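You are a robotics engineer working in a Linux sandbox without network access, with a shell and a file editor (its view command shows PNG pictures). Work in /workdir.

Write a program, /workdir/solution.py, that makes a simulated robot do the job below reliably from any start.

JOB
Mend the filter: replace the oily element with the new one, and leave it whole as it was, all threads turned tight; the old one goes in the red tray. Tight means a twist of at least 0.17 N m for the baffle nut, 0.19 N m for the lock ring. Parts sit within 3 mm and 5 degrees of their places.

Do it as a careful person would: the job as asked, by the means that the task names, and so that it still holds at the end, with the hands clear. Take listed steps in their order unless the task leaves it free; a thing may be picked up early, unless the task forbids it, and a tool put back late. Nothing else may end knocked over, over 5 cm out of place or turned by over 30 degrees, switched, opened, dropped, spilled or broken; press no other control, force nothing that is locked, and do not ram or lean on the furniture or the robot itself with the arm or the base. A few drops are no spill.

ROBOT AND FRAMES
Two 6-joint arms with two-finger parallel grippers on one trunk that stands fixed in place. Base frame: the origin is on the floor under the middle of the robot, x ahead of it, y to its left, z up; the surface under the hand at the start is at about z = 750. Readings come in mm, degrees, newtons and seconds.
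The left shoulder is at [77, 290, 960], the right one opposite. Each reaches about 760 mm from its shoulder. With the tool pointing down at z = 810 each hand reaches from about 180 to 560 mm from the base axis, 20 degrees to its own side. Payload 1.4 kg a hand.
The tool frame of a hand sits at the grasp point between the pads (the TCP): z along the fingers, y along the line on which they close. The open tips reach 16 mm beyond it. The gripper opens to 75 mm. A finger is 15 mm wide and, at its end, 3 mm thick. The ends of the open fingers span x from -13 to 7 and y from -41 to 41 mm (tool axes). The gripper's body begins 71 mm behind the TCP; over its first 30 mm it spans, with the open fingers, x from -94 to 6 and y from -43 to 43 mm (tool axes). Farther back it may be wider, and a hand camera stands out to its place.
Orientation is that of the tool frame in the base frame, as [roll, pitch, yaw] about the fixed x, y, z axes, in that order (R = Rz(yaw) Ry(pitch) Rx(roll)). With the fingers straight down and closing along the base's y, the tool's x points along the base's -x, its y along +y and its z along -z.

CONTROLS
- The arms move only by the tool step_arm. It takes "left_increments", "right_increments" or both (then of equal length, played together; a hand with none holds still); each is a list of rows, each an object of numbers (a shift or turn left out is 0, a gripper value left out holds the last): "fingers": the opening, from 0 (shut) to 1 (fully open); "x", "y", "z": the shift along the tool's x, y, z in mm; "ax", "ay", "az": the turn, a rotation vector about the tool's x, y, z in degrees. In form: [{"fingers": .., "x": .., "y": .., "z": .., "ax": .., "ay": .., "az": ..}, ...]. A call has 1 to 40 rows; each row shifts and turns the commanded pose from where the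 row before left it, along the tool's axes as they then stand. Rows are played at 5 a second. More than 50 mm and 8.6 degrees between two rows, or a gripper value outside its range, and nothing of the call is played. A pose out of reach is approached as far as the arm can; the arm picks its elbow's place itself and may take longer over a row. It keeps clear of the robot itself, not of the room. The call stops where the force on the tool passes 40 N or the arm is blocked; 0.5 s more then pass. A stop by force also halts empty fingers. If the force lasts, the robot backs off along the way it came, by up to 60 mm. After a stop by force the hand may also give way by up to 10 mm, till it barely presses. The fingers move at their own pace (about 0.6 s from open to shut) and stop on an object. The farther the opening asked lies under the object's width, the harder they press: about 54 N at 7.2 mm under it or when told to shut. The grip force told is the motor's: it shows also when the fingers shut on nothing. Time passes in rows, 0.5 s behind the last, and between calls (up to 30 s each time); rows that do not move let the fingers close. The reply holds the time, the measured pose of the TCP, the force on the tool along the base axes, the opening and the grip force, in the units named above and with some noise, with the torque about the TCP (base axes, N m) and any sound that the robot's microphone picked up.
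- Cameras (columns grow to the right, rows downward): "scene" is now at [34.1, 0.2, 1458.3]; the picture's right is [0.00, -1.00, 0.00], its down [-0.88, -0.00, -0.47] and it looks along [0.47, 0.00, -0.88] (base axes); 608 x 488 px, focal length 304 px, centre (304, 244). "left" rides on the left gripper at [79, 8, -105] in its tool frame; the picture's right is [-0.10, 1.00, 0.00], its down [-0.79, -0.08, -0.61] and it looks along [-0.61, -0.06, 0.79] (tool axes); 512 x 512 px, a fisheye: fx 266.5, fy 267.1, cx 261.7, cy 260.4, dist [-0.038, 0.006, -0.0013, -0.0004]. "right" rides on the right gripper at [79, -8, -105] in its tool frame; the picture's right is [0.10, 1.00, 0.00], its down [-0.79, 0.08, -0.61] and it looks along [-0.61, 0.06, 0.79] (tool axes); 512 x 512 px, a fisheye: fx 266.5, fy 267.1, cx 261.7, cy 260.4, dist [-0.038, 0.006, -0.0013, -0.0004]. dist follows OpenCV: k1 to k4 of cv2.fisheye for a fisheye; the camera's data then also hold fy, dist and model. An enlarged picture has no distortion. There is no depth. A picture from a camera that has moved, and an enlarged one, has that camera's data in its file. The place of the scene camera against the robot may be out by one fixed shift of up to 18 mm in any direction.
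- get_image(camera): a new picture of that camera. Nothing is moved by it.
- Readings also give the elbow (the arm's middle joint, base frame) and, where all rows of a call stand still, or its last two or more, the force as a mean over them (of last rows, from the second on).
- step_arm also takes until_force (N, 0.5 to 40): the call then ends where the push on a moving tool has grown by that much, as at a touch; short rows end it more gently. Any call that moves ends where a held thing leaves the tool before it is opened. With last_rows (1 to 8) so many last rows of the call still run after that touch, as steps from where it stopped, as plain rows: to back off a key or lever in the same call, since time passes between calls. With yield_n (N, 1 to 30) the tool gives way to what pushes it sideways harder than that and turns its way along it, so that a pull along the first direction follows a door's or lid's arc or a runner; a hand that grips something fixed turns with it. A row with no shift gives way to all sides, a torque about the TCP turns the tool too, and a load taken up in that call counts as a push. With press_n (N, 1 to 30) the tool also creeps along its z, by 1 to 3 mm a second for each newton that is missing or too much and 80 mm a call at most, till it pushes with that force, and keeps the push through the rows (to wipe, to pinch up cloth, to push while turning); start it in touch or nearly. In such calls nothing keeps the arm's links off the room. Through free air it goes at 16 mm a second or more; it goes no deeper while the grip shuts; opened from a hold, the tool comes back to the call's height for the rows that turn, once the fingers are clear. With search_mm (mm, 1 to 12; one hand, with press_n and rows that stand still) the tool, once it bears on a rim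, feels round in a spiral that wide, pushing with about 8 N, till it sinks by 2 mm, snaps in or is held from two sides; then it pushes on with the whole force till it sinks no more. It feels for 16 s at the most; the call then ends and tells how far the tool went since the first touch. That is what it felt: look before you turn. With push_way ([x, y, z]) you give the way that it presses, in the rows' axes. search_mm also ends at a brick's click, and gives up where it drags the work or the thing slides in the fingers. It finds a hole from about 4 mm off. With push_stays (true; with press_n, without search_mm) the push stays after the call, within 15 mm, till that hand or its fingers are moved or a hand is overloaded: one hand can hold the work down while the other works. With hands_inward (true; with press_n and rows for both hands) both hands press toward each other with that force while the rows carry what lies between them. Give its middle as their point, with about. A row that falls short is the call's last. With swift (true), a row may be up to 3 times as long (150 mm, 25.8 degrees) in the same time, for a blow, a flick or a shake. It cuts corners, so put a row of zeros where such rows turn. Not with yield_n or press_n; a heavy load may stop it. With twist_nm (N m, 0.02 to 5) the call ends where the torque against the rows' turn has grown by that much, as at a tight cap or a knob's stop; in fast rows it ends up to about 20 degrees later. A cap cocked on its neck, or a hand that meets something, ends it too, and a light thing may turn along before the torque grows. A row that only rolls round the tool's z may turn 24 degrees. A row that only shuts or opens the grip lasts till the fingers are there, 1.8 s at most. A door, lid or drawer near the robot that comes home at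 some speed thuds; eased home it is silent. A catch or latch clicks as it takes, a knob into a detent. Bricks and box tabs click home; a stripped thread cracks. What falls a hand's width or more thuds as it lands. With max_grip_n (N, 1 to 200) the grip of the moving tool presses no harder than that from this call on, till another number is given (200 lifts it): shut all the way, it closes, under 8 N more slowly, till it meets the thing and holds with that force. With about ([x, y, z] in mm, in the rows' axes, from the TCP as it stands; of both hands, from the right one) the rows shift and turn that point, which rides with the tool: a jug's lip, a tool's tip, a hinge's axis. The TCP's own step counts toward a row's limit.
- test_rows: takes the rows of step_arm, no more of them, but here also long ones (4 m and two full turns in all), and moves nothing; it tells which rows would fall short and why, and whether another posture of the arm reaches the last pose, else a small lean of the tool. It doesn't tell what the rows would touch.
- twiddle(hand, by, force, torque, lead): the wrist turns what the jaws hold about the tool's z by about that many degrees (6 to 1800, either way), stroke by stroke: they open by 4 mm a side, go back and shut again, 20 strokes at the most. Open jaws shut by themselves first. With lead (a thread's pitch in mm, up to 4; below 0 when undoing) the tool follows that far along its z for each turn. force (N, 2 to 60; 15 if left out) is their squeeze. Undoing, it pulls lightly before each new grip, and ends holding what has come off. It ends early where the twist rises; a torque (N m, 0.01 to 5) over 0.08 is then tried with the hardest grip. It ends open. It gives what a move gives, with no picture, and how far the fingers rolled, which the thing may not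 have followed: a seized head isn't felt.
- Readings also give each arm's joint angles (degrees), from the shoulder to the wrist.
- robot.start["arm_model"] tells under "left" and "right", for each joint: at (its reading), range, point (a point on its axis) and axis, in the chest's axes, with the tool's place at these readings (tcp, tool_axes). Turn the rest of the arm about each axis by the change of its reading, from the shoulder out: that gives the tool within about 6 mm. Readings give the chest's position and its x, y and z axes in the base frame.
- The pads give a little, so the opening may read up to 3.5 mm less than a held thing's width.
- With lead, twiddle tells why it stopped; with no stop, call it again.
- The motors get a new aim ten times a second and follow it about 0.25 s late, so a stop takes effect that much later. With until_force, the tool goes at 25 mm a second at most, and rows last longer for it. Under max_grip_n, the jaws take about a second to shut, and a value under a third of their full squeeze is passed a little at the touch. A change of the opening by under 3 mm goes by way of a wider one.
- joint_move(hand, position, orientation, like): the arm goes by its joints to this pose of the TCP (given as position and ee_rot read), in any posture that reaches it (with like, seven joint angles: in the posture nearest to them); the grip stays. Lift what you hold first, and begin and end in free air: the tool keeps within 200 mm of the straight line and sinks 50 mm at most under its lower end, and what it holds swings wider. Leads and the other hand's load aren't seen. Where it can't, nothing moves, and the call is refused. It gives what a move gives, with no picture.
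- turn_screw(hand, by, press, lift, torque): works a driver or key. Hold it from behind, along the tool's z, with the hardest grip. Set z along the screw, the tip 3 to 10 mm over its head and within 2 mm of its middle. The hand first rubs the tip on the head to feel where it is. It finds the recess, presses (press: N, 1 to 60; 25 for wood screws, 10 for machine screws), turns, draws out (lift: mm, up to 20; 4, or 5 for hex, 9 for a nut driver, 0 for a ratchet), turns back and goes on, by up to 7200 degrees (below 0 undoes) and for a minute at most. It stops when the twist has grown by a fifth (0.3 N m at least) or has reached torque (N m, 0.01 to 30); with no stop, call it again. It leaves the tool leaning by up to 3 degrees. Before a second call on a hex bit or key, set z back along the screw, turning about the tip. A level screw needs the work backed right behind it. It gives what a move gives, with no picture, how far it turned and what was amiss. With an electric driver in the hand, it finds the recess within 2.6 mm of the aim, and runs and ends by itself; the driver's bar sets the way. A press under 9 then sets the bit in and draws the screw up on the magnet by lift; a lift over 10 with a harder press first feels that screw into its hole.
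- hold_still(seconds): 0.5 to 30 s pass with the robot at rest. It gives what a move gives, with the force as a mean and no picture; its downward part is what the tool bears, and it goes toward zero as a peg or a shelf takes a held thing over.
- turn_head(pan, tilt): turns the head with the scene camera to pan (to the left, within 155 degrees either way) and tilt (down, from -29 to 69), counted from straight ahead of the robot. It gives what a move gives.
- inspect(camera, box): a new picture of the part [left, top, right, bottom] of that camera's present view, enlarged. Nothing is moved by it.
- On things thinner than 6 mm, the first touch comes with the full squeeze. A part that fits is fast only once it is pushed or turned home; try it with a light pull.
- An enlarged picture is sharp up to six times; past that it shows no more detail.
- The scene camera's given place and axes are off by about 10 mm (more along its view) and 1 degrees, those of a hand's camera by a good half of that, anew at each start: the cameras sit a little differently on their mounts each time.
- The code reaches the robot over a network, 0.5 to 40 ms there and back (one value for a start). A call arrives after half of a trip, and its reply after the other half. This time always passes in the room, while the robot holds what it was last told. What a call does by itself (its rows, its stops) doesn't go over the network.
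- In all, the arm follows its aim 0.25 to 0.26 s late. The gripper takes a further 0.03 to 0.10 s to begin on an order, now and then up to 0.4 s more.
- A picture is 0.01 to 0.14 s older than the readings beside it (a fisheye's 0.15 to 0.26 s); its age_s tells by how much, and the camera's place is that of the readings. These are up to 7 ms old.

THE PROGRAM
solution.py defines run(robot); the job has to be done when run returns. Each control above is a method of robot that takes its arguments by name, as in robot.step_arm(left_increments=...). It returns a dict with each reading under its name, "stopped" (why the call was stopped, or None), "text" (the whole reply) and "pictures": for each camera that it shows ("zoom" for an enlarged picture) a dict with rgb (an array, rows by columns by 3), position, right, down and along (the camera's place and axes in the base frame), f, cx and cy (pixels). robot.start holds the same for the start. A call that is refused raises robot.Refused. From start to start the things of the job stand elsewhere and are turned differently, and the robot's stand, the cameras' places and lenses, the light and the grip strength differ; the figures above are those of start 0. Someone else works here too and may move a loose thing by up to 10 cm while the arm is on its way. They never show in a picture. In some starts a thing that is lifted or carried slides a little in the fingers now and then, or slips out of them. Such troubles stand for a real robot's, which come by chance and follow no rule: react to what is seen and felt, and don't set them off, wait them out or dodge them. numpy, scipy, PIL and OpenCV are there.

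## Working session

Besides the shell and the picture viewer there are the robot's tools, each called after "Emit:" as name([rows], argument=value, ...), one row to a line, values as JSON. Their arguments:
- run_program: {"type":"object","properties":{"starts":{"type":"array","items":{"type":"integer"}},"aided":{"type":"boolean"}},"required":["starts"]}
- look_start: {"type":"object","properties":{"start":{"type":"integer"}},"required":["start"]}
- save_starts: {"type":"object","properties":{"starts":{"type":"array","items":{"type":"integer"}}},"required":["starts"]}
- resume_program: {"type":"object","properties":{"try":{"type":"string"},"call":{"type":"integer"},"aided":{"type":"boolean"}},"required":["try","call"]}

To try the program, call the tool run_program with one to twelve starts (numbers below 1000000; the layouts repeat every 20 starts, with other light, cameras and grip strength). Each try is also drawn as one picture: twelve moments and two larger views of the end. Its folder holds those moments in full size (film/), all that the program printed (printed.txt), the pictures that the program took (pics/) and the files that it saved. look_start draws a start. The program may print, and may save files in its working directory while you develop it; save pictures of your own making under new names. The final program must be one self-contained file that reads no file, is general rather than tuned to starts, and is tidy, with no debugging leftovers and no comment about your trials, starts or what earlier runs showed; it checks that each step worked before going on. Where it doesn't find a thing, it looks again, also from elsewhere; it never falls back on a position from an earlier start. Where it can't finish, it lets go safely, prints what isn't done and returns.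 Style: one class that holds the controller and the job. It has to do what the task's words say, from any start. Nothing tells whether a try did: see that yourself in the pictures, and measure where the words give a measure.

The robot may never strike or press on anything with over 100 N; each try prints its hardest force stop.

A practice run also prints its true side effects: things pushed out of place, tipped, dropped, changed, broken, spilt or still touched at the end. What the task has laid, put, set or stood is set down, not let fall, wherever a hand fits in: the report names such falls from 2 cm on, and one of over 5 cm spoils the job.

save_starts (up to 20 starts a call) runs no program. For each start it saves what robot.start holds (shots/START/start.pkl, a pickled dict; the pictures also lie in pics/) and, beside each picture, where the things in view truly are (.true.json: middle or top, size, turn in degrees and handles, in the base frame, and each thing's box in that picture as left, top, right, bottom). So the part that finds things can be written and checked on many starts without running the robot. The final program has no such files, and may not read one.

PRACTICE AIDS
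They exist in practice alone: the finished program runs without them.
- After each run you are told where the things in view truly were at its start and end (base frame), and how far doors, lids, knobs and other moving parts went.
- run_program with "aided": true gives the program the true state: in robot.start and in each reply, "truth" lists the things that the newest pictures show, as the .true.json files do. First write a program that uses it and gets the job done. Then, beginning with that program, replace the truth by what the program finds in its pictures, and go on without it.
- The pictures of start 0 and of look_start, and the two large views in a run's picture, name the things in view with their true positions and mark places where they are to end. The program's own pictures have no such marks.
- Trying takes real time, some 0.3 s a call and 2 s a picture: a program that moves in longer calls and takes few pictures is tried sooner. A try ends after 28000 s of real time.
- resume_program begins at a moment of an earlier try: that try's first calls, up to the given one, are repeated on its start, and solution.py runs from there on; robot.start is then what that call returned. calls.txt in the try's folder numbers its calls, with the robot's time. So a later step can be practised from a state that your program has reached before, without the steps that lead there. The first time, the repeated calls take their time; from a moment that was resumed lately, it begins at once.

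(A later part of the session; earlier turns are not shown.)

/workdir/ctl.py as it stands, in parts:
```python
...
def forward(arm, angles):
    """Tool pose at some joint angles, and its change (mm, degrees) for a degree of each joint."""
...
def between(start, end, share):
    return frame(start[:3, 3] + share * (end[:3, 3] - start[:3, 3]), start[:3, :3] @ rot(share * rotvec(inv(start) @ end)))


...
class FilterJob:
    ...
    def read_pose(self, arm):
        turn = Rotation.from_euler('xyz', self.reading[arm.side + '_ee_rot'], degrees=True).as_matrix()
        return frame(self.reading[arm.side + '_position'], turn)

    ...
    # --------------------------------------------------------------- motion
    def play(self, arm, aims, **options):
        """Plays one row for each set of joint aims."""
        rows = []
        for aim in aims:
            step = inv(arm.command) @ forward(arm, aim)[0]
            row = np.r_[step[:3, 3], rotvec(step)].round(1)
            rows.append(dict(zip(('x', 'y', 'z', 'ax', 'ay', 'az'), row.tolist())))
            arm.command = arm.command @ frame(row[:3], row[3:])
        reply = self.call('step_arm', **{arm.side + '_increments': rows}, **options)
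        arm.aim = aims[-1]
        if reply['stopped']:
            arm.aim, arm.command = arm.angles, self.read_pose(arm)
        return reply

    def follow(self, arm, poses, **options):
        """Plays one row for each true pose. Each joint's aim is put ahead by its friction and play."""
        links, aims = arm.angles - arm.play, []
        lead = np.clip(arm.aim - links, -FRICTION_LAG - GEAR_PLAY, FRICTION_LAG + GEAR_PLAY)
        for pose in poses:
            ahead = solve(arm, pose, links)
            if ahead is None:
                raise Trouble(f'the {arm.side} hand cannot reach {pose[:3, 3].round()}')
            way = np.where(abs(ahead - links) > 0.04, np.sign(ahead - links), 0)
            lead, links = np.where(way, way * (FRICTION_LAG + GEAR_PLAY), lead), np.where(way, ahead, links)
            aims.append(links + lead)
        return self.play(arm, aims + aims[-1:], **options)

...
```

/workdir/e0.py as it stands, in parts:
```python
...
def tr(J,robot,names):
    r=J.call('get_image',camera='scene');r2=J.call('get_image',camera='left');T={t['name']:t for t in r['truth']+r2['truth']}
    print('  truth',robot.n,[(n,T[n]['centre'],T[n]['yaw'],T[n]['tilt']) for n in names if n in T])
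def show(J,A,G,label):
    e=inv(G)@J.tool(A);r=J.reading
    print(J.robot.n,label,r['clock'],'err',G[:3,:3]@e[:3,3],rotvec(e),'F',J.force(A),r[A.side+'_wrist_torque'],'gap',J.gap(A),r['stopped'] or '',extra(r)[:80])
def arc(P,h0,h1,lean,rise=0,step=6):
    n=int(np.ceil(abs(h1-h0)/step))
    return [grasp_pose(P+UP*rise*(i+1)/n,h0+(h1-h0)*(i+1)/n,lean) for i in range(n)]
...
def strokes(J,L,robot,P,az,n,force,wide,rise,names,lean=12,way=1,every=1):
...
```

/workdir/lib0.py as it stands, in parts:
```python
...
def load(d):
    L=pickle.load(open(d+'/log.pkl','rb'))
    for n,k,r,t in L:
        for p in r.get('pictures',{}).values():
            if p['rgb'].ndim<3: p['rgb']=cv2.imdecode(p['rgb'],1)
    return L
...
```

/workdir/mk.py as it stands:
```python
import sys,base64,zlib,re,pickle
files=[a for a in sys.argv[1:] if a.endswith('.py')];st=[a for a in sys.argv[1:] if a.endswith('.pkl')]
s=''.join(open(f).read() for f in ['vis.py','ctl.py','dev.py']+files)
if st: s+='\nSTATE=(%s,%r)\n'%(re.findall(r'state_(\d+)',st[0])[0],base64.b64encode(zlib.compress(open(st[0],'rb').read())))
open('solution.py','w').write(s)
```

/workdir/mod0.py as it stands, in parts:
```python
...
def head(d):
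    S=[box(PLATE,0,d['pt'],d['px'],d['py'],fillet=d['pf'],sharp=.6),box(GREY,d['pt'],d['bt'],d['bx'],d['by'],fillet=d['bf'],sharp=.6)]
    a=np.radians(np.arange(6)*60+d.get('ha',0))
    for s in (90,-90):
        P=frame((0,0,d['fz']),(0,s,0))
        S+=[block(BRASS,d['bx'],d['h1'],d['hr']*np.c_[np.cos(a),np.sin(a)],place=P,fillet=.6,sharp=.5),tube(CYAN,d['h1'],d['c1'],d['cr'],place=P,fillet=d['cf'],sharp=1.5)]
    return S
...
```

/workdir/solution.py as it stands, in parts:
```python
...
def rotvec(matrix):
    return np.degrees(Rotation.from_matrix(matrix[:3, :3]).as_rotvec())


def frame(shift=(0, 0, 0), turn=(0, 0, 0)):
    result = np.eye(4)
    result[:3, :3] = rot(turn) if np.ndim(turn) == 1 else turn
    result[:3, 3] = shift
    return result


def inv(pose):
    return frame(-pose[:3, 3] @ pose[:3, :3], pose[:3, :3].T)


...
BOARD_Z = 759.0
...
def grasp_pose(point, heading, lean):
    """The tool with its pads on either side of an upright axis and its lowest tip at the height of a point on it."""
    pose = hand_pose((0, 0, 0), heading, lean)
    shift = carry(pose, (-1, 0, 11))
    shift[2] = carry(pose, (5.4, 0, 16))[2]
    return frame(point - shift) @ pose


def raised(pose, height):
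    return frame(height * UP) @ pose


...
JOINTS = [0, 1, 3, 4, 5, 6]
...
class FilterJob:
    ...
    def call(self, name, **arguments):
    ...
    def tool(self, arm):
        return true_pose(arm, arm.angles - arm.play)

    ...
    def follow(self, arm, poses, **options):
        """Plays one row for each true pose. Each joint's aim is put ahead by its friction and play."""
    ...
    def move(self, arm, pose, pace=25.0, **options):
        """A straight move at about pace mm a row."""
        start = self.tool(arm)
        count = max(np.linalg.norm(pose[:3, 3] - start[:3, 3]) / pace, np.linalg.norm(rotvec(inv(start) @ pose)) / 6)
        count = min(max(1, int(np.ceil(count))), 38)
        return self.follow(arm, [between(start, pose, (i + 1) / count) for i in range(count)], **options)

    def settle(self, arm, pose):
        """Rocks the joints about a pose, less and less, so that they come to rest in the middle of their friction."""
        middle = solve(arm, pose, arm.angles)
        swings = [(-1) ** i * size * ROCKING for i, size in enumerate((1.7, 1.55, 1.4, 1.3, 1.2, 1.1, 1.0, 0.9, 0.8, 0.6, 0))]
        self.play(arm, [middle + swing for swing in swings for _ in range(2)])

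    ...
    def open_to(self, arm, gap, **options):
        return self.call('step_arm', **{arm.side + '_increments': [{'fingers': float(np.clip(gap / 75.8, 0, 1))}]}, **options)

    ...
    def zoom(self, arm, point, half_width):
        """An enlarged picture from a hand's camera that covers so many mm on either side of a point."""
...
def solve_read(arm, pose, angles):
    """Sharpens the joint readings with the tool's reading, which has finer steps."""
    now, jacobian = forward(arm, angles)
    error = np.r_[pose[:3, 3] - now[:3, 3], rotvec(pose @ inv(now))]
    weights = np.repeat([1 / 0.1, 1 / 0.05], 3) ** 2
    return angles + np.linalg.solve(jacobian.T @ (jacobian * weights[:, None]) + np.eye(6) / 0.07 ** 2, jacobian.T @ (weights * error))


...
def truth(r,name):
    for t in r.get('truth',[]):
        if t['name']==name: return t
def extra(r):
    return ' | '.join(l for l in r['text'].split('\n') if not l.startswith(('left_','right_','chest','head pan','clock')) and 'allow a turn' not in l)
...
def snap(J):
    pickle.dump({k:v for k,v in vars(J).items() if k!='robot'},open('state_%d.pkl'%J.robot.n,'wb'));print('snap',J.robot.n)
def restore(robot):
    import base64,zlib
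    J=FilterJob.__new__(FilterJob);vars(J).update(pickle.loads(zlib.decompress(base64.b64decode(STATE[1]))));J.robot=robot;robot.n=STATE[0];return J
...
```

```bash
cd /workdir
cat > e9.py <<'EOF'
def experiment(robot):
    J=restore(robot);L=J.arms['left'];F=J.head[:3,3];az=np.degrees(np.arctan2(F[1]-300,F[0]-60))
    J.move(L,raised(J.tool(L),40));J.open_to(L,75)
    S=np.array([254,225.5,BOARD_Z]);G=grasp_pose(S+(0,0,48),az,20)
    J.move(L,raised(G,100));J.move(L,raised(G,30));J.zoom(L,S+(0,0,30),60);J.move(L,G,4);J.settle(L,G)
    J.open_to(L,0,max_grip_n=25);show(J,L,G,'grip');J.move(L,raised(G,30),6);J.move(L,raised(G,135))
    G2=grasp_pose(F+(0,0,102),az,20)
    J.move(L,raised(G2,81));J.move(L,raised(G2,70),4);J.settle(L,raised(G2,70));J.zoom(L,F+(0,0,100),70)
    for h in (60,50,40,30,20,14,8,4,0,-2):
        g=raised(G2,h);J.move(L,g,2.5);show(J,L,g,'down %.0f'%h);tr(J,robot,['lock ring','filter bowl','bowl guard'])
    J.open_to(L,75);tr(J,robot,['lock ring','filter bowl','bowl guard']);J.zoom(L,F+(0,0,70),60);snap(J)
    P=F+(0,0,54);G=grasp_pose(P,az+75,12);J.move(L,raised(G2,20));J.move(L,raised(G,70));J.move(L,G,6)
    for i in range(10):
        J.open_to(L,0,max_grip_n=25)
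        path=arc(P,az+75,az-75,12,-.8);r=J.follow(L,path,twist_nm=.15);show(J,L,path[-1],'turned')
        J.open_to(L,75)
        t=J.call('get_image',camera='left');n=truth(t,'lock ring');h=truth(t,'filter head');print('   ',n['centre'],n['yaw'],n['tilt'],h['centre'],h['yaw'])
        P=F+(0,0,48+n['centre'][2]-813)
        h=az+np.mod(np.degrees(np.arctan2(-J.tool(L)[1,0],-J.tool(L)[0,0]))-az+180,360)-180
        J.follow(L,arc(P,h,az+75,12,0,7))
        if r['stopped'] and i>5: break
    snap(J)
    h=az+75;J.open_to(L,0,max_grip_n=200)
    for i in range(10):
        path=arc(P,h,h-5,12,0,1);h-=5;r=J.follow(L,path)
        t=J.call('get_image',camera='left');n=truth(t,'lock ring');hd=truth(t,'filter head')
        print(round(h-az,1),'J7 lag',(L.aim-L.angles)[5].round(2),'T',r['left_wrist_torque'],n['centre'][2],n['yaw'],hd['yaw'],extra(r)[:60])
        if r['left_wrist_torque'][2]>.7: break
EOF
python3 mk.py e0.py e9.py runs/016_start0/state_415.pkl && python3 -c "import ast;ast.parse(open('solution.py').read())"
```

```text
(no output)
```

Emit:
resume_program(try="016_start0", call=415, aided=true)

```text
start 0: the program ran to its end; ended at 973 s after 59 calls; force stops 0; side effects: none; picture: runs/019_start0/film.png
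truly, at the start (base frame, mm): filter head middle [368.0, 60.0, 812.0], turned -80.0 degrees; new element middle [479.0, 135.0, 772.0], turned 27.0 degrees; baffle middle [368.0, 60.0, 849.0], turned -80.0 degrees; filter bowl middle [368.0, 60.0, 843.0], turned -80.0 degrees; bowl guard middle [368.0, 60.0, 838.0], turned -80.0 degrees; baffle nut middle [368.0, 60.0, 859.0], turned -80.0 degrees; lock ring middle [368.0, 60.0, 813.0], turned -80.0 degrees; red tray top [562.0, -158.0, 763.0], turned -46.0 degrees; filter kit board middle [445.0, 35.0, 757.0], turned -46.0 degrees; scrap tray middle [562.0, -158.0, 771.0], turned -46.0 degrees; air filter leaflet middle [564.0, 326.0, 883.0], turned -45.0 degrees
truly, at the end (base frame, mm): filter head middle [368.0, 60.0, 812.0], turned -80.0 degrees; new element middle [368.0, 60.0, 832.0], turned 28.0 degrees; baffle middle [367.0, 60.0, 849.0], turned -81.0 degrees; filter bowl middle [367.0, 60.0, 843.0], turned -80.0 degrees; bowl guard middle [368.0, 60.0, 838.0], turned -81.0 degrees; baffle nut middle [368.0, 60.0, 859.0], turned 81.0 degrees; lock ring middle [368.0, 60.0, 818.0], turned -115.0 degrees; oily element middle [470.0, 57.0, 772.0], turned -80.0 degrees; red tray top [562.0, -158.0, 763.0], turned -46.0 degrees; filter kit board middle [445.0, 35.0, 757.0], turned -46.0 degrees; scrap tray middle [562.0, -158.0, 771.0], turned -46.0 degrees; air filter leaflet middle [564.0, 326.0, 883.0], turned -45.0 degrees
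1.0  
  truth 440 [('lock ring', [365.0, 61.0, 853.0], 35.0, 2), ('filter bowl', [365.0, 62.0, 883.0], -80.0, 2), ('bowl guard', [365.0, 62.0, 878.0], -80.0, 2)]
441 down 30 945.9 err [-1.4   0.31 10.16] [-0.03  0.09 -0.76] F [ 0.9 -3.   9.4] [0.11, -0.04, 0.02] gap 41.0  
  truth 443 [('lock ring', [365.0, 61.0, 853.0], 35.0, 1), ('filter bowl', [365.0, 62.0, 883.0], -80.0, 1), ('bowl guard', [365.0, 61.0, 878.0], -80.0, 1)]
444 down 20 948.5 err [-0.12 -0.03 -1.79] [-0.15  0.2  -0.83] F [ 1.1 -0.8  1.1] [0.05, 0.05, 0.03] gap 41.0  
  truth 446 [('lock ring', [366.0, 60.0, 831.0], 35.0, 1), ('filter bowl', [366.0, 61.0, 861.0], -80.0, 1), ('bowl guard', [366.0, 61.0, 856.0], -80.0, 1)]
447 down 14 949.7 err [-0.61 -0.02 -0.88] [-0.04  0.17 -0.86] F [ 1.  -0.8  1.8] [0.05, 0.02, 0.0] gap 41.0  
  truth 449 [('lock ring', [366.0, 60.0, 826.0], 35.0, 1), ('filter bowl', [366.0, 61.0, 856.0], -80.0, 1), ('bowl guard', [366.0, 61.0, 851.0], -80.0, 1)]
450 down 8 951.1 err [-0.42 -0.11  0.07] [-0.03  0.23 -0.83] F [-0.3 -0.8  1.8] [0.06, 0.06, 0.02] gap 41.0  
  truth 452 [('lock ring', [367.0, 60.0, 821.0], 35.0, 1), ('filter bowl', [366.0, 61.0, 851.0], -80.0, 1), ('bowl guard', [366.0, 61.0, 846.0], -80.0, 1)]
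453 down 4 952.2 err [-0.38 -0.11 -0.72] [-0.04  0.16 -0.88] F [-0.2 -0.4  1.9] [0.05, 0.08, 0.01] gap 41.0  
  truth 455 [('lock ring', [368.0, 60.0, 819.0], 35.0, 0), ('filter bowl', [367.0, 61.0, 846.0], -80.0, 1), ('bowl guard', [368.0, 60.0, 841.0], -81.0, 1)]
456 down 0 953.4 err [-0.23 -0.14  0.79] [-0.05  0.03 -0.85] F [-0.1 -1.4  3.1] [0.13, 0.08, 0.02] gap 41.0  
  truth 458 [('lock ring', [368.0, 60.0, 819.0], 35.0, 0), ('filter bowl', [367.0, 61.0, 844.0], -80.0, 1), ('bowl guard', [368.0, 60.0, 839.0], -81.0, 1)]
459 down -2 954.6 err [-0.01  0.1   2.99] [-0.13  0.02 -0.74] F [0.8 0.6 3.3] [0.05, 0.07, 0.01] gap 41.0  
  truth 461 [('lock ring', [368.0, 60.0, 819.0], 35.0, 0), ('filter bowl', [367.0, 61.0, 843.0], -80.0, 1), ('bowl guard', [368.0, 60.0, 838.0], -81.0, 1)]
  truth 464 [('lock ring', [368.0, 60.0, 819.0], 35.0, 0), ('filter bowl', [367.0, 60.0, 843.0], -80.0, 0), ('bowl guard', [368.0, 60.0, 838.0], -80.0, 0)]
snap 466
471 turned 971.7 err [-0.51  0.17 -0.87] [-0.3   0.29 -1.22] F [-0.9  1.9  1.2] [0.02, 0.11, 0.09] gap 59.4  
    [368.0, 60.0, 818.0] -115.0 0 [368.0, 60.0, 812.0] -80.0
EXC Refused('row 1 steps farther than a row can; nothing moved') [('play', 475), ('call', 443), ('g', 599), ('call', 67), ('_answer', 53)]
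```

```bash
cd /workdir
python3 - <<'EOF'
s=open('ctl.py').read()
a=s.index("    def play(self");b=s.index("    def follow(self")
s=s[:a]+'''    def play(self, arm, aims, **options):
        """Plays one row for each set of joint aims, and more where they lie far apart."""
        rows = []
        for aim in aims:
            start, end = arm.command, forward(arm, aim)[0]
            count = int(max(np.linalg.norm(end[:3, 3] - start[:3, 3]) / 48, np.linalg.norm(rotvec(inv(start) @ end)) / 8.3)) + 1
            for i in range(count):
                step = inv(arm.command) @ between(start, end, (i + 1) / count)
                row = np.r_[step[:3, 3], rotvec(step)].round(1)
                rows.append(dict(zip(('x', 'y', 'z', 'ax', 'ay', 'az'), row.tolist())))
                arm.command = arm.command @ frame(row[:3], row[3:])
        arm.aim = aims[-1]
        for first in range(0, len(rows), 40):
            reply = self.call('step_arm', **{arm.side + '_increments': rows[first:first + 40]}, **options)
            if reply['stopped']:
                arm.aim, arm.command = arm.angles, self.read_pose(arm)
                break
        return reply

'''+s[b:]
open('ctl.py','w').write(s)
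s=open('e9.py').read()
a=s.index("    J.move(L,raised(J.tool(L),40))");b=s.index("    P=F+(0,0,54)")
s=s[:a]+"    G2=grasp_pose(F+(0,0,102),az,20)\n"+s[b:]
open('e10.py','w').write(s)
EOF
python3 mk.py e0.py e10.py runs/019_start0/state_466.pkl && python3 -c "import ast;ast.parse(open('solution.py').read())"
```

```text
(no output)
```

Emit:
resume_program(try="019_start0", call=466, aided=true)

```text
start 0: the program ran to its end; ended at 1096 s after 54 calls; force stops 0; side effects: filter ring is still touched; picture: runs/020_start0/film.png
truly, at the start (base frame, mm): filter head middle [368.0, 60.0, 812.0], turned -80.0 degrees; new element middle [479.0, 135.0, 772.0], turned 27.0 degrees; baffle middle [368.0, 60.0, 849.0], turned -80.0 degrees; filter bowl middle [368.0, 60.0, 843.0], turned -80.0 degrees; bowl guard middle [368.0, 60.0, 838.0], turned -80.0 degrees; baffle nut middle [368.0, 60.0, 859.0], turned -80.0 degrees; lock ring middle [368.0, 60.0, 813.0], turned -80.0 degrees; red tray top [562.0, -158.0, 763.0], turned -46.0 degrees; filter kit board middle [445.0, 35.0, 757.0], turned -46.0 degrees; scrap tray middle [562.0, -158.0, 771.0], turned -46.0 degrees; air filter leaflet middle [564.0, 326.0, 883.0], turned -45.0 degrees
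truly, at the end (base frame, mm): filter head middle [367.0, 60.0, 812.0], turned -81.0 degrees; new element middle [368.0, 60.0, 832.0], turned 28.0 degrees; baffle middle [366.0, 60.0, 849.0], turned -82.0 degrees; filter bowl middle [367.0, 60.0, 843.0], turned -81.0 degrees; bowl guard middle [367.0, 60.0, 838.0], turned -81.0 degrees; baffle nut middle [367.0, 60.0, 859.0], turned 80.0 degrees; lock ring middle [367.0, 60.0, 813.0], turned 34.0 degrees; oily element middle [470.0, 57.0, 772.0], turned -80.0 degrees; red tray top [562.0, -158.0, 763.0], turned -46.0 degrees; filter kit board middle [445.0, 35.0, 757.0], turned -46.0 degrees; scrap tray middle [562.0, -158.0, 771.0], turned -46.0 degrees; air filter leaflet middle [564.0, 326.0, 883.0], turned -45.0 degrees
471 turned 972.1 err [ 0.17  1.14 -0.39] [-0.23  0.18 -1.13] F [-1.5  2.8  0.9] [-0.06, 0.03, 0.09] gap 59.6  
    [368.0, 60.0, 818.0] -113.0 0 [368.0, 60.0, 812.0] -80.0
476 turned 990.2 err [-0.22  0.37  0.29] [-0.36  0.21 -1.14] F [-2.8  3.3 -0.2] [-0.12, -0.12, 0.1] gap 59.0  
    [368.0, 60.0, 818.0] 97.0 0 [368.0, 60.0, 812.0] -80.0
481 turned 1006.1 err [-0.35  0.01  0.17] [-0.31  0.07 -1.1 ] F [-1.6  1.6 -0.4] [0.11, 0.15, 0.15] gap 58.9  
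    [368.0, 60.0, 817.0] -53.0 0 [368.0, 60.0, 812.0] -80.0
486 turned 1022.5 err [-0.28  1.2  -0.42] [ 0.    0.32 -1.03] F [-4.5  3.7 -1. ] [-0.21, -0.41, 0.09] gap 59.4  
    [368.0, 60.0, 816.0] 158.0 0 [368.0, 60.0, 812.0] -80.0
491 turned 1038.5 err [-0.42  0.4   0.01] [-0.1   0.43 -0.94] F [-4.5  4.2  0. ] [-0.26, -0.48, 0.07] gap 58.7  
    [368.0, 60.0, 815.0] 9.0 0 [368.0, 60.0, 812.0] -80.0
496 turned 1057.2 err [-0.06  0.45 -0.2 ] [-0.09  0.05 -0.95] F [-4.7  4.2 -0.2] [-0.13, -0.4, 0.11] gap 58.9  
    [368.0, 60.0, 814.0] -142.0 0 [368.0, 60.0, 812.0] -80.0
501 turned 1073.8 err [ 0.15  1.25 -0.39] [-0.18  0.53 -1.14] F [-3.6  2.4  0.1] [-0.02, -0.37, 0.08] gap 59.5  
    [368.0, 60.0, 813.0] 69.0 0 [368.0, 60.0, 812.0] -80.0
506 turned 1083.0 err [-5.07 -3.54  0.43] [ -27.3     0.21 -129.81] F [-0.1  0.7 -0.6] [0.28, 0.23, -0.3] gap 59.0 stopped in row 5 (left hand): the torque grew by the amount asked; the commanded pose is now the measured one stopped in row 5 (left hand): the torque grew by the amount asked; the commanded
    [368.0, 60.0, 813.0] 50.0 0 [368.0, 60.0, 812.0] -80.0
snap 509
70.0 J7 lag -2.85 T [0.61, 0.23, 0.26] 813.0 47.0 -80.0 
65.0 J7 lag -3.23 T [0.49, 0.07, 0.33] 813.0 42.0 -80.0 
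60.0 J7 lag -3.66 T [0.13, 0.0, 0.41] 813.0 38.0 -80.0 
55.0 J7 lag -5.24 T [0.78, 0.5, 0.69] 813.0 34.0 -80.0 
50.0 J7 lag -9.35 T [0.92, 0.04, 1.44] 813.0 34.0 -81.0
```

```bash
cd /workdir
cat > an18.py <<'EOF'
import json,numpy as np,glob
for s in range(20):
    T={}
    for f in glob.glob(f'shots/{s}/pics/*.true.json'):
        for t in json.load(open(f))['things']: T[t['name']]=t
    def d(n):
        if n not in T: return '%-28s'%'-'
        c=T[n]['centre'];return '(%4d,%4d) L%3d R%3d y%4d '%(c[0],c[1],np.hypot(c[0]-60,c[1]-300),np.hypot(c[0]-60,c[1]+300),T[n]['yaw'])
    print('%2d'%s,d('filter head'),'new',d('new element')[:22],'tray',d('scrap tray'),'board',T['filter kit board']['centre'],T['filter kit board']['yaw'],T['filter head']['foot_top_z'][0])
EOF
python3 an18.py; python3 - <<'EOF'
import pickle
L=pickle.load(open('/workdir/runs/020_start0/log.pkl','rb'))
print(L[3][2]['text']);print(list(L[3][2]))
EOF
```

```text
 0 ( 368,  60) L390 R473 y -80  new ( 479, 135) L450 R603  tray ( 562,-158) L679 R521 y -46  board [445.0, 35.0, 757.0] -46.0 759.0
 1 ( 366,  65) L385 R476 y -44  new ( 364, 214) L315 R597  tray ( 549,-147) L662 R512 y -46  board [432.0, 46.0, 757.0] -46.0 759.0
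 2 ( 310, 142) L295 R507 y -42  new ( 209, 258) L154 R577  tray ( 448, -56) L526 R458 y -45  board [329.0, 135.0, 757.0] -45.0 759.0
 3 ( 434,  57) L446 R517 y -56  new ( 355, 233) L302 R609  tray ( 544, -79) L614 R532 y -45  board [425.0, 112.0, 757.0] -45.0 759.0
 4 ( 440,  68) L445 R528 y -52  new ( 434, 261) L376 R674  tray ( 587, -91) L656 R566 y -44  board [464.0, 99.0, 757.0] -44.0 759.0
 5 ( 353, 146) L331 R533 y -54  new ( 265, 288) L205 R622  tray ( 522, -96) L608 R505 y -43  board [397.0, 92.0, 757.0] -43.0 759.0
 6 ( 445,  95) L436 R551 y -13  new ( 395, 264) L336 R655  tray ( 545, -49) L597 R546 y -45  board [424.0, 141.0, 757.0] -45.0 759.0
 7 ( 409, -25) L476 R444 y -64  new ( 316, 165) L289 R530  tray ( 550,-205) L703 R499 y -45  board [430.0, -14.0, 757.0] -45.0 759.0
 8 ( 373,  85) L379 R496 y -38  new ( 258, 284) L198 R616  tray ( 505,-101) L599 R487 y -45  board [384.0, 89.0, 757.0] -45.0 759.0
 9 ( 488,  50) L495 R552 y   2  new ( 420, 181) L379 R600  tray ( 630,-161) L733 R586 y -45  board [510.0, 30.0, 757.0] -45.0 759.0
10 ( 354,  40) L392 R449 y -47  new ( 224, 228) L179 R552  tray ( 497,-159) L633 R459 y -44  board [373.0, 30.0, 757.0] -44.0 759.0
11 ( 372, 254) L315 R635 y -21  new ( 202, 387) L166 R701  tray ( 483,   5) L515 R521 y -43  board [357.0, 193.0, 757.0] -43.0 759.0
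12 ( 373, 110) L366 R515 y -24  new ( 225,  53) L297 R389  tray ( 499,-174) L646 R456 y -46  board [384.0, 20.0, 757.0] -46.0 759.0
13 ( 458,-122) L580 R435 y -50  new ( 506,  45) L513 R563  tray ( 584,-256) L764 R525 y -47  board [470.0, -61.0, 757.0] -47.0 759.0
14 ( 399,  91) L398 R517 y -35  new ( 496, 143) L463 R621  tray ( 607,-109) L683 R579 y -44  board [484.0, 80.0, 757.0] -44.0 759.0
15 ( 443,  98) L433 R552 y -99  new ( 572, 162) L530 R689  tray ( 577, -96) L651 R555 y -46  board [461.0, 97.0, 757.0] -46.0 759.0
16 ( 396,  22) L436 R465 y -53  new ( 291, 137) L282 R494  tray ( 505,-159) L639 R466 y -46  board [388.0, 34.0, 757.0] -46.0 759.0
17 ( 427,  54) L441 R509 y -52  new ( 487, 139) L456 R612  tray ( 551, -61) L609 R546 y -43  board [423.0, 126.0, 757.0] -43.0 759.0
18 ( 359,   6) L419 R427 y -46  new ( 240,  89) L277 R428  tray ( 477,-145) L609 R444 y -46  board [361.0, 48.0, 757.0] -46.0 759.0
19 ( 435, 264) L376 R677 y -61  new ( 324, 152) L302 R523  tray ( 548, -10) L578 R567 y -46  board [430.0, 182.0, 757.0] -46.0 759.0
clock: 964.1
left_position: [366.7, 64.4, 830.2]
left_ee_rot: [177.2, 10.1, -143.0]
left_contact_force: [-0.4, -0.7, 1.6]
left_wrist_torque: [0.04, 0.04, 0.01]
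left_finger_gap: 73.9
left_gripper_force: 0.1
left_joint angles: [35.9, 34.1, 0.0, 93.8, 51.8, 100.5, 73.1]
left_elbow: [196.8, 199.4, 1177.5]
right_position: [277.2, -330.5, 1000.9]
right_ee_rot: [179.8, -0.2, 179.8]
right_contact_force: [-0.8, -0.3, -0.3]
right_wrist_torque: [-0.01, -0.02, 0.04]
right_finger_gap: 75.3
right_gripper_force: 0.1
right_joint angles: [-6.8, -1.7, 0.0, 101.6, 80.4, 89.8, -6.6]
right_elbow: [70.0, -298.7, 1223.5]
left joints allow a turn about the tool's z of: [200.0, -40.0]
chest position: [-0.1, -0.2, 960.2]
chest axes: [[1.0, 0.0, 0.0], [0.0, 1.0, 0.0], [0.0, 0.0, 1.0]]
head pan, tilt: [0.1, 61.8]
['stopped', 'text', 'clock', 'left_position', 'left_ee_rot', 'left_contact_force', 'left_wrist_torque', 'left_finger_gap', 'left_gripper_force', 'left_joint angles', 'left_elbow', 'right_position', 'right_ee_rot', 'right_contact_force', 'right_wrist_torque', 'right_finger_gap', 'right_gripper_force', 'right_joint angles', 'right_elbow', "left joints allow a turn about the tool's z of", 'chest position', 'chest axes', 'head pan, tilt', 'truth', 'pictures']
```

```bash
cd /workdir && ls runs/014_start51/pics runs/013_start4*/pics | head -30; cat an17.py
```

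```text
runs/013_start42/pics:
000_left.json
000_left.png
000_right.json
000_right.png
000_scene.json
000_scene.png

runs/013_start43/pics:
000_left.json
000_left.png
000_right.json
000_right.png
000_scene.json
000_scene.png

runs/013_start45/pics:
000_left.json
000_left.png
000_right.json
000_right.png
000_scene.json
000_scene.png

runs/013_start46/pics:
000_left.json
000_left.png
000_right.json
000_right.png
000_scene.json
exec(open('off.py').read())
import time,json
def test(p,T,tag):
    p=dict(p,pose=camera_pose(p));out=[tag]
    for name,S,att in (('filter head',TOP,[np.eye(4)]),('scrap tray',TRAY,[frame(turn=(0,0,a)) for a in range(0,180,20)]),('new element',[tube(WHITE,0,26,13.9,9.4)],[np.eye(4)])):
        t=time.time();C=scan((p,S,GROUND),(150,-330),(700,440),att)
        Q=[refine([(p,S,GROUND)],c,(8,8,.5,.3,.3,8),(4,2.5,2.5))[1] for c in C]
        out.append((name[:4],[(int(np.hypot(*(c[:2,3]-T[name]['centre'][:2]))),round(q,2)) for c,q in zip(C,Q)],round(time.time()-t,1)))
    print(*out)
for run in sorted(glob.glob('runs/*')):
    try: L=load(run)
    except Exception: continue
    for n,k,r,t in L:
        if n=='inspect' and k['camera']=='scene' and k['box'][2]-k['box'][0]>200: test(r['pictures']['zoom'],{t['name']:t for t in L[0][2]['truth']+r['truth']},run)
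```

```bash
cd /workdir && cat > e11.py <<'EOF'
def experiment(robot):
    J=restore(robot);L=J.arms['left']
    J.move(L,raised(J.tool(L),100));G=J.tool(L)
    for i in range(2): J.settle(L,G);print('before',(L.aim-L.angles).round(2))
    for k in range(2):
        P=J.read_pose(L);a=J.reading['left_joint angles']
        r=J.call('joint_move',hand='left',position=J.reading['left_position'],orientation=J.reading['left_ee_rot'],like=a);print(r['clock'],extra(r),r['stopped'])
        L.command,L.aim=P,solve_read(L,P,np.array(a)[JOINTS]);print('jm',(L.aim-L.angles).round(2))
        for i in range(3): J.settle(L,G);print('after',(L.aim-L.angles).round(2),J.reading['clock'])
        J.move(L,raised(G,20))
EOF
python3 mk.py e0.py e11.py runs/020_start0/state_509.pkl && python3 -c "import ast;ast.parse(open('solution.py').read())"
```

```text
(no output)
```

Emit:
resume_program(try="020_start0", call=509, aided=true)

```text
start 0: the program ran to its end; ended at 1130 s after 13 calls; force stops 0; side effects: none; picture: runs/021_start0/film.png
truly, at the start (base frame, mm): filter head middle [368.0, 60.0, 812.0], turned -80.0 degrees; new element middle [479.0, 135.0, 772.0], turned 27.0 degrees; baffle middle [368.0, 60.0, 849.0], turned -80.0 degrees; filter bowl middle [368.0, 60.0, 843.0], turned -80.0 degrees; bowl guard middle [368.0, 60.0, 838.0], turned -80.0 degrees; baffle nut middle [368.0, 60.0, 859.0], turned -80.0 degrees; lock ring middle [368.0, 60.0, 813.0], turned -80.0 degrees; red tray top [562.0, -158.0, 763.0], turned -46.0 degrees; filter kit board middle [445.0, 35.0, 757.0], turned -46.0 degrees; scrap tray middle [562.0, -158.0, 771.0], turned -46.0 degrees; air filter leaflet middle [564.0, 326.0, 883.0], turned -45.0 degrees
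truly, at the end (base frame, mm): filter head middle [368.0, 60.0, 812.0], turned -80.0 degrees; new element middle [368.0, 60.0, 832.0], turned 28.0 degrees; baffle middle [367.0, 60.0, 849.0], turned -82.0 degrees; filter bowl middle [367.0, 60.0, 843.0], turned -80.0 degrees; bowl guard middle [368.0, 60.0, 838.0], turned -81.0 degrees; baffle nut middle [368.0, 60.0, 859.0], turned 81.0 degrees; lock ring middle [368.0, 60.0, 813.0], turned 50.0 degrees; oily element middle [470.0, 57.0, 772.0], turned -80.0 degrees; red tray top [562.0, -158.0, 763.0], turned -46.0 degrees; filter kit board middle [445.0, 35.0, 757.0], turned -46.0 degrees; scrap tray middle [562.0, -158.0, 771.0], turned -46.0 degrees; air filter leaflet middle [564.0, 326.0, 883.0], turned -45.0 degrees
before [-0.04  0.02  0.15 -0.49  0.05 -1.18]
before [ 0.08  0.09  0.18 -0.05  0.06 -1.01]
1097.5  None
jm [-0.03 -0.02  0.05 -0.04  0.01 -0.02]
after [-0.03 -0.05 -0.51 -0.07  0.03 -0.25] 1102.5
after [-0.08 -0.04 -0.1   0.02 -0.07  0.07] 1107.4
after [-0.14  0.02  0.07 -0.18  0.06 -0.16] 1112.3
1114.0  None
jm [ 0.06 -0.02 -0.02  0.01  0.01 -0.03]
after [-0.09  0.11  0.16 -0.12  0.03 -0.07] 1118.9
after [ 0.08 -0.08  0.2  -0.1   0.11 -0.13] 1123.8
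after [-0.   -0.02 -0.2  -0.05  0.02 -0.16] 1128.8
```

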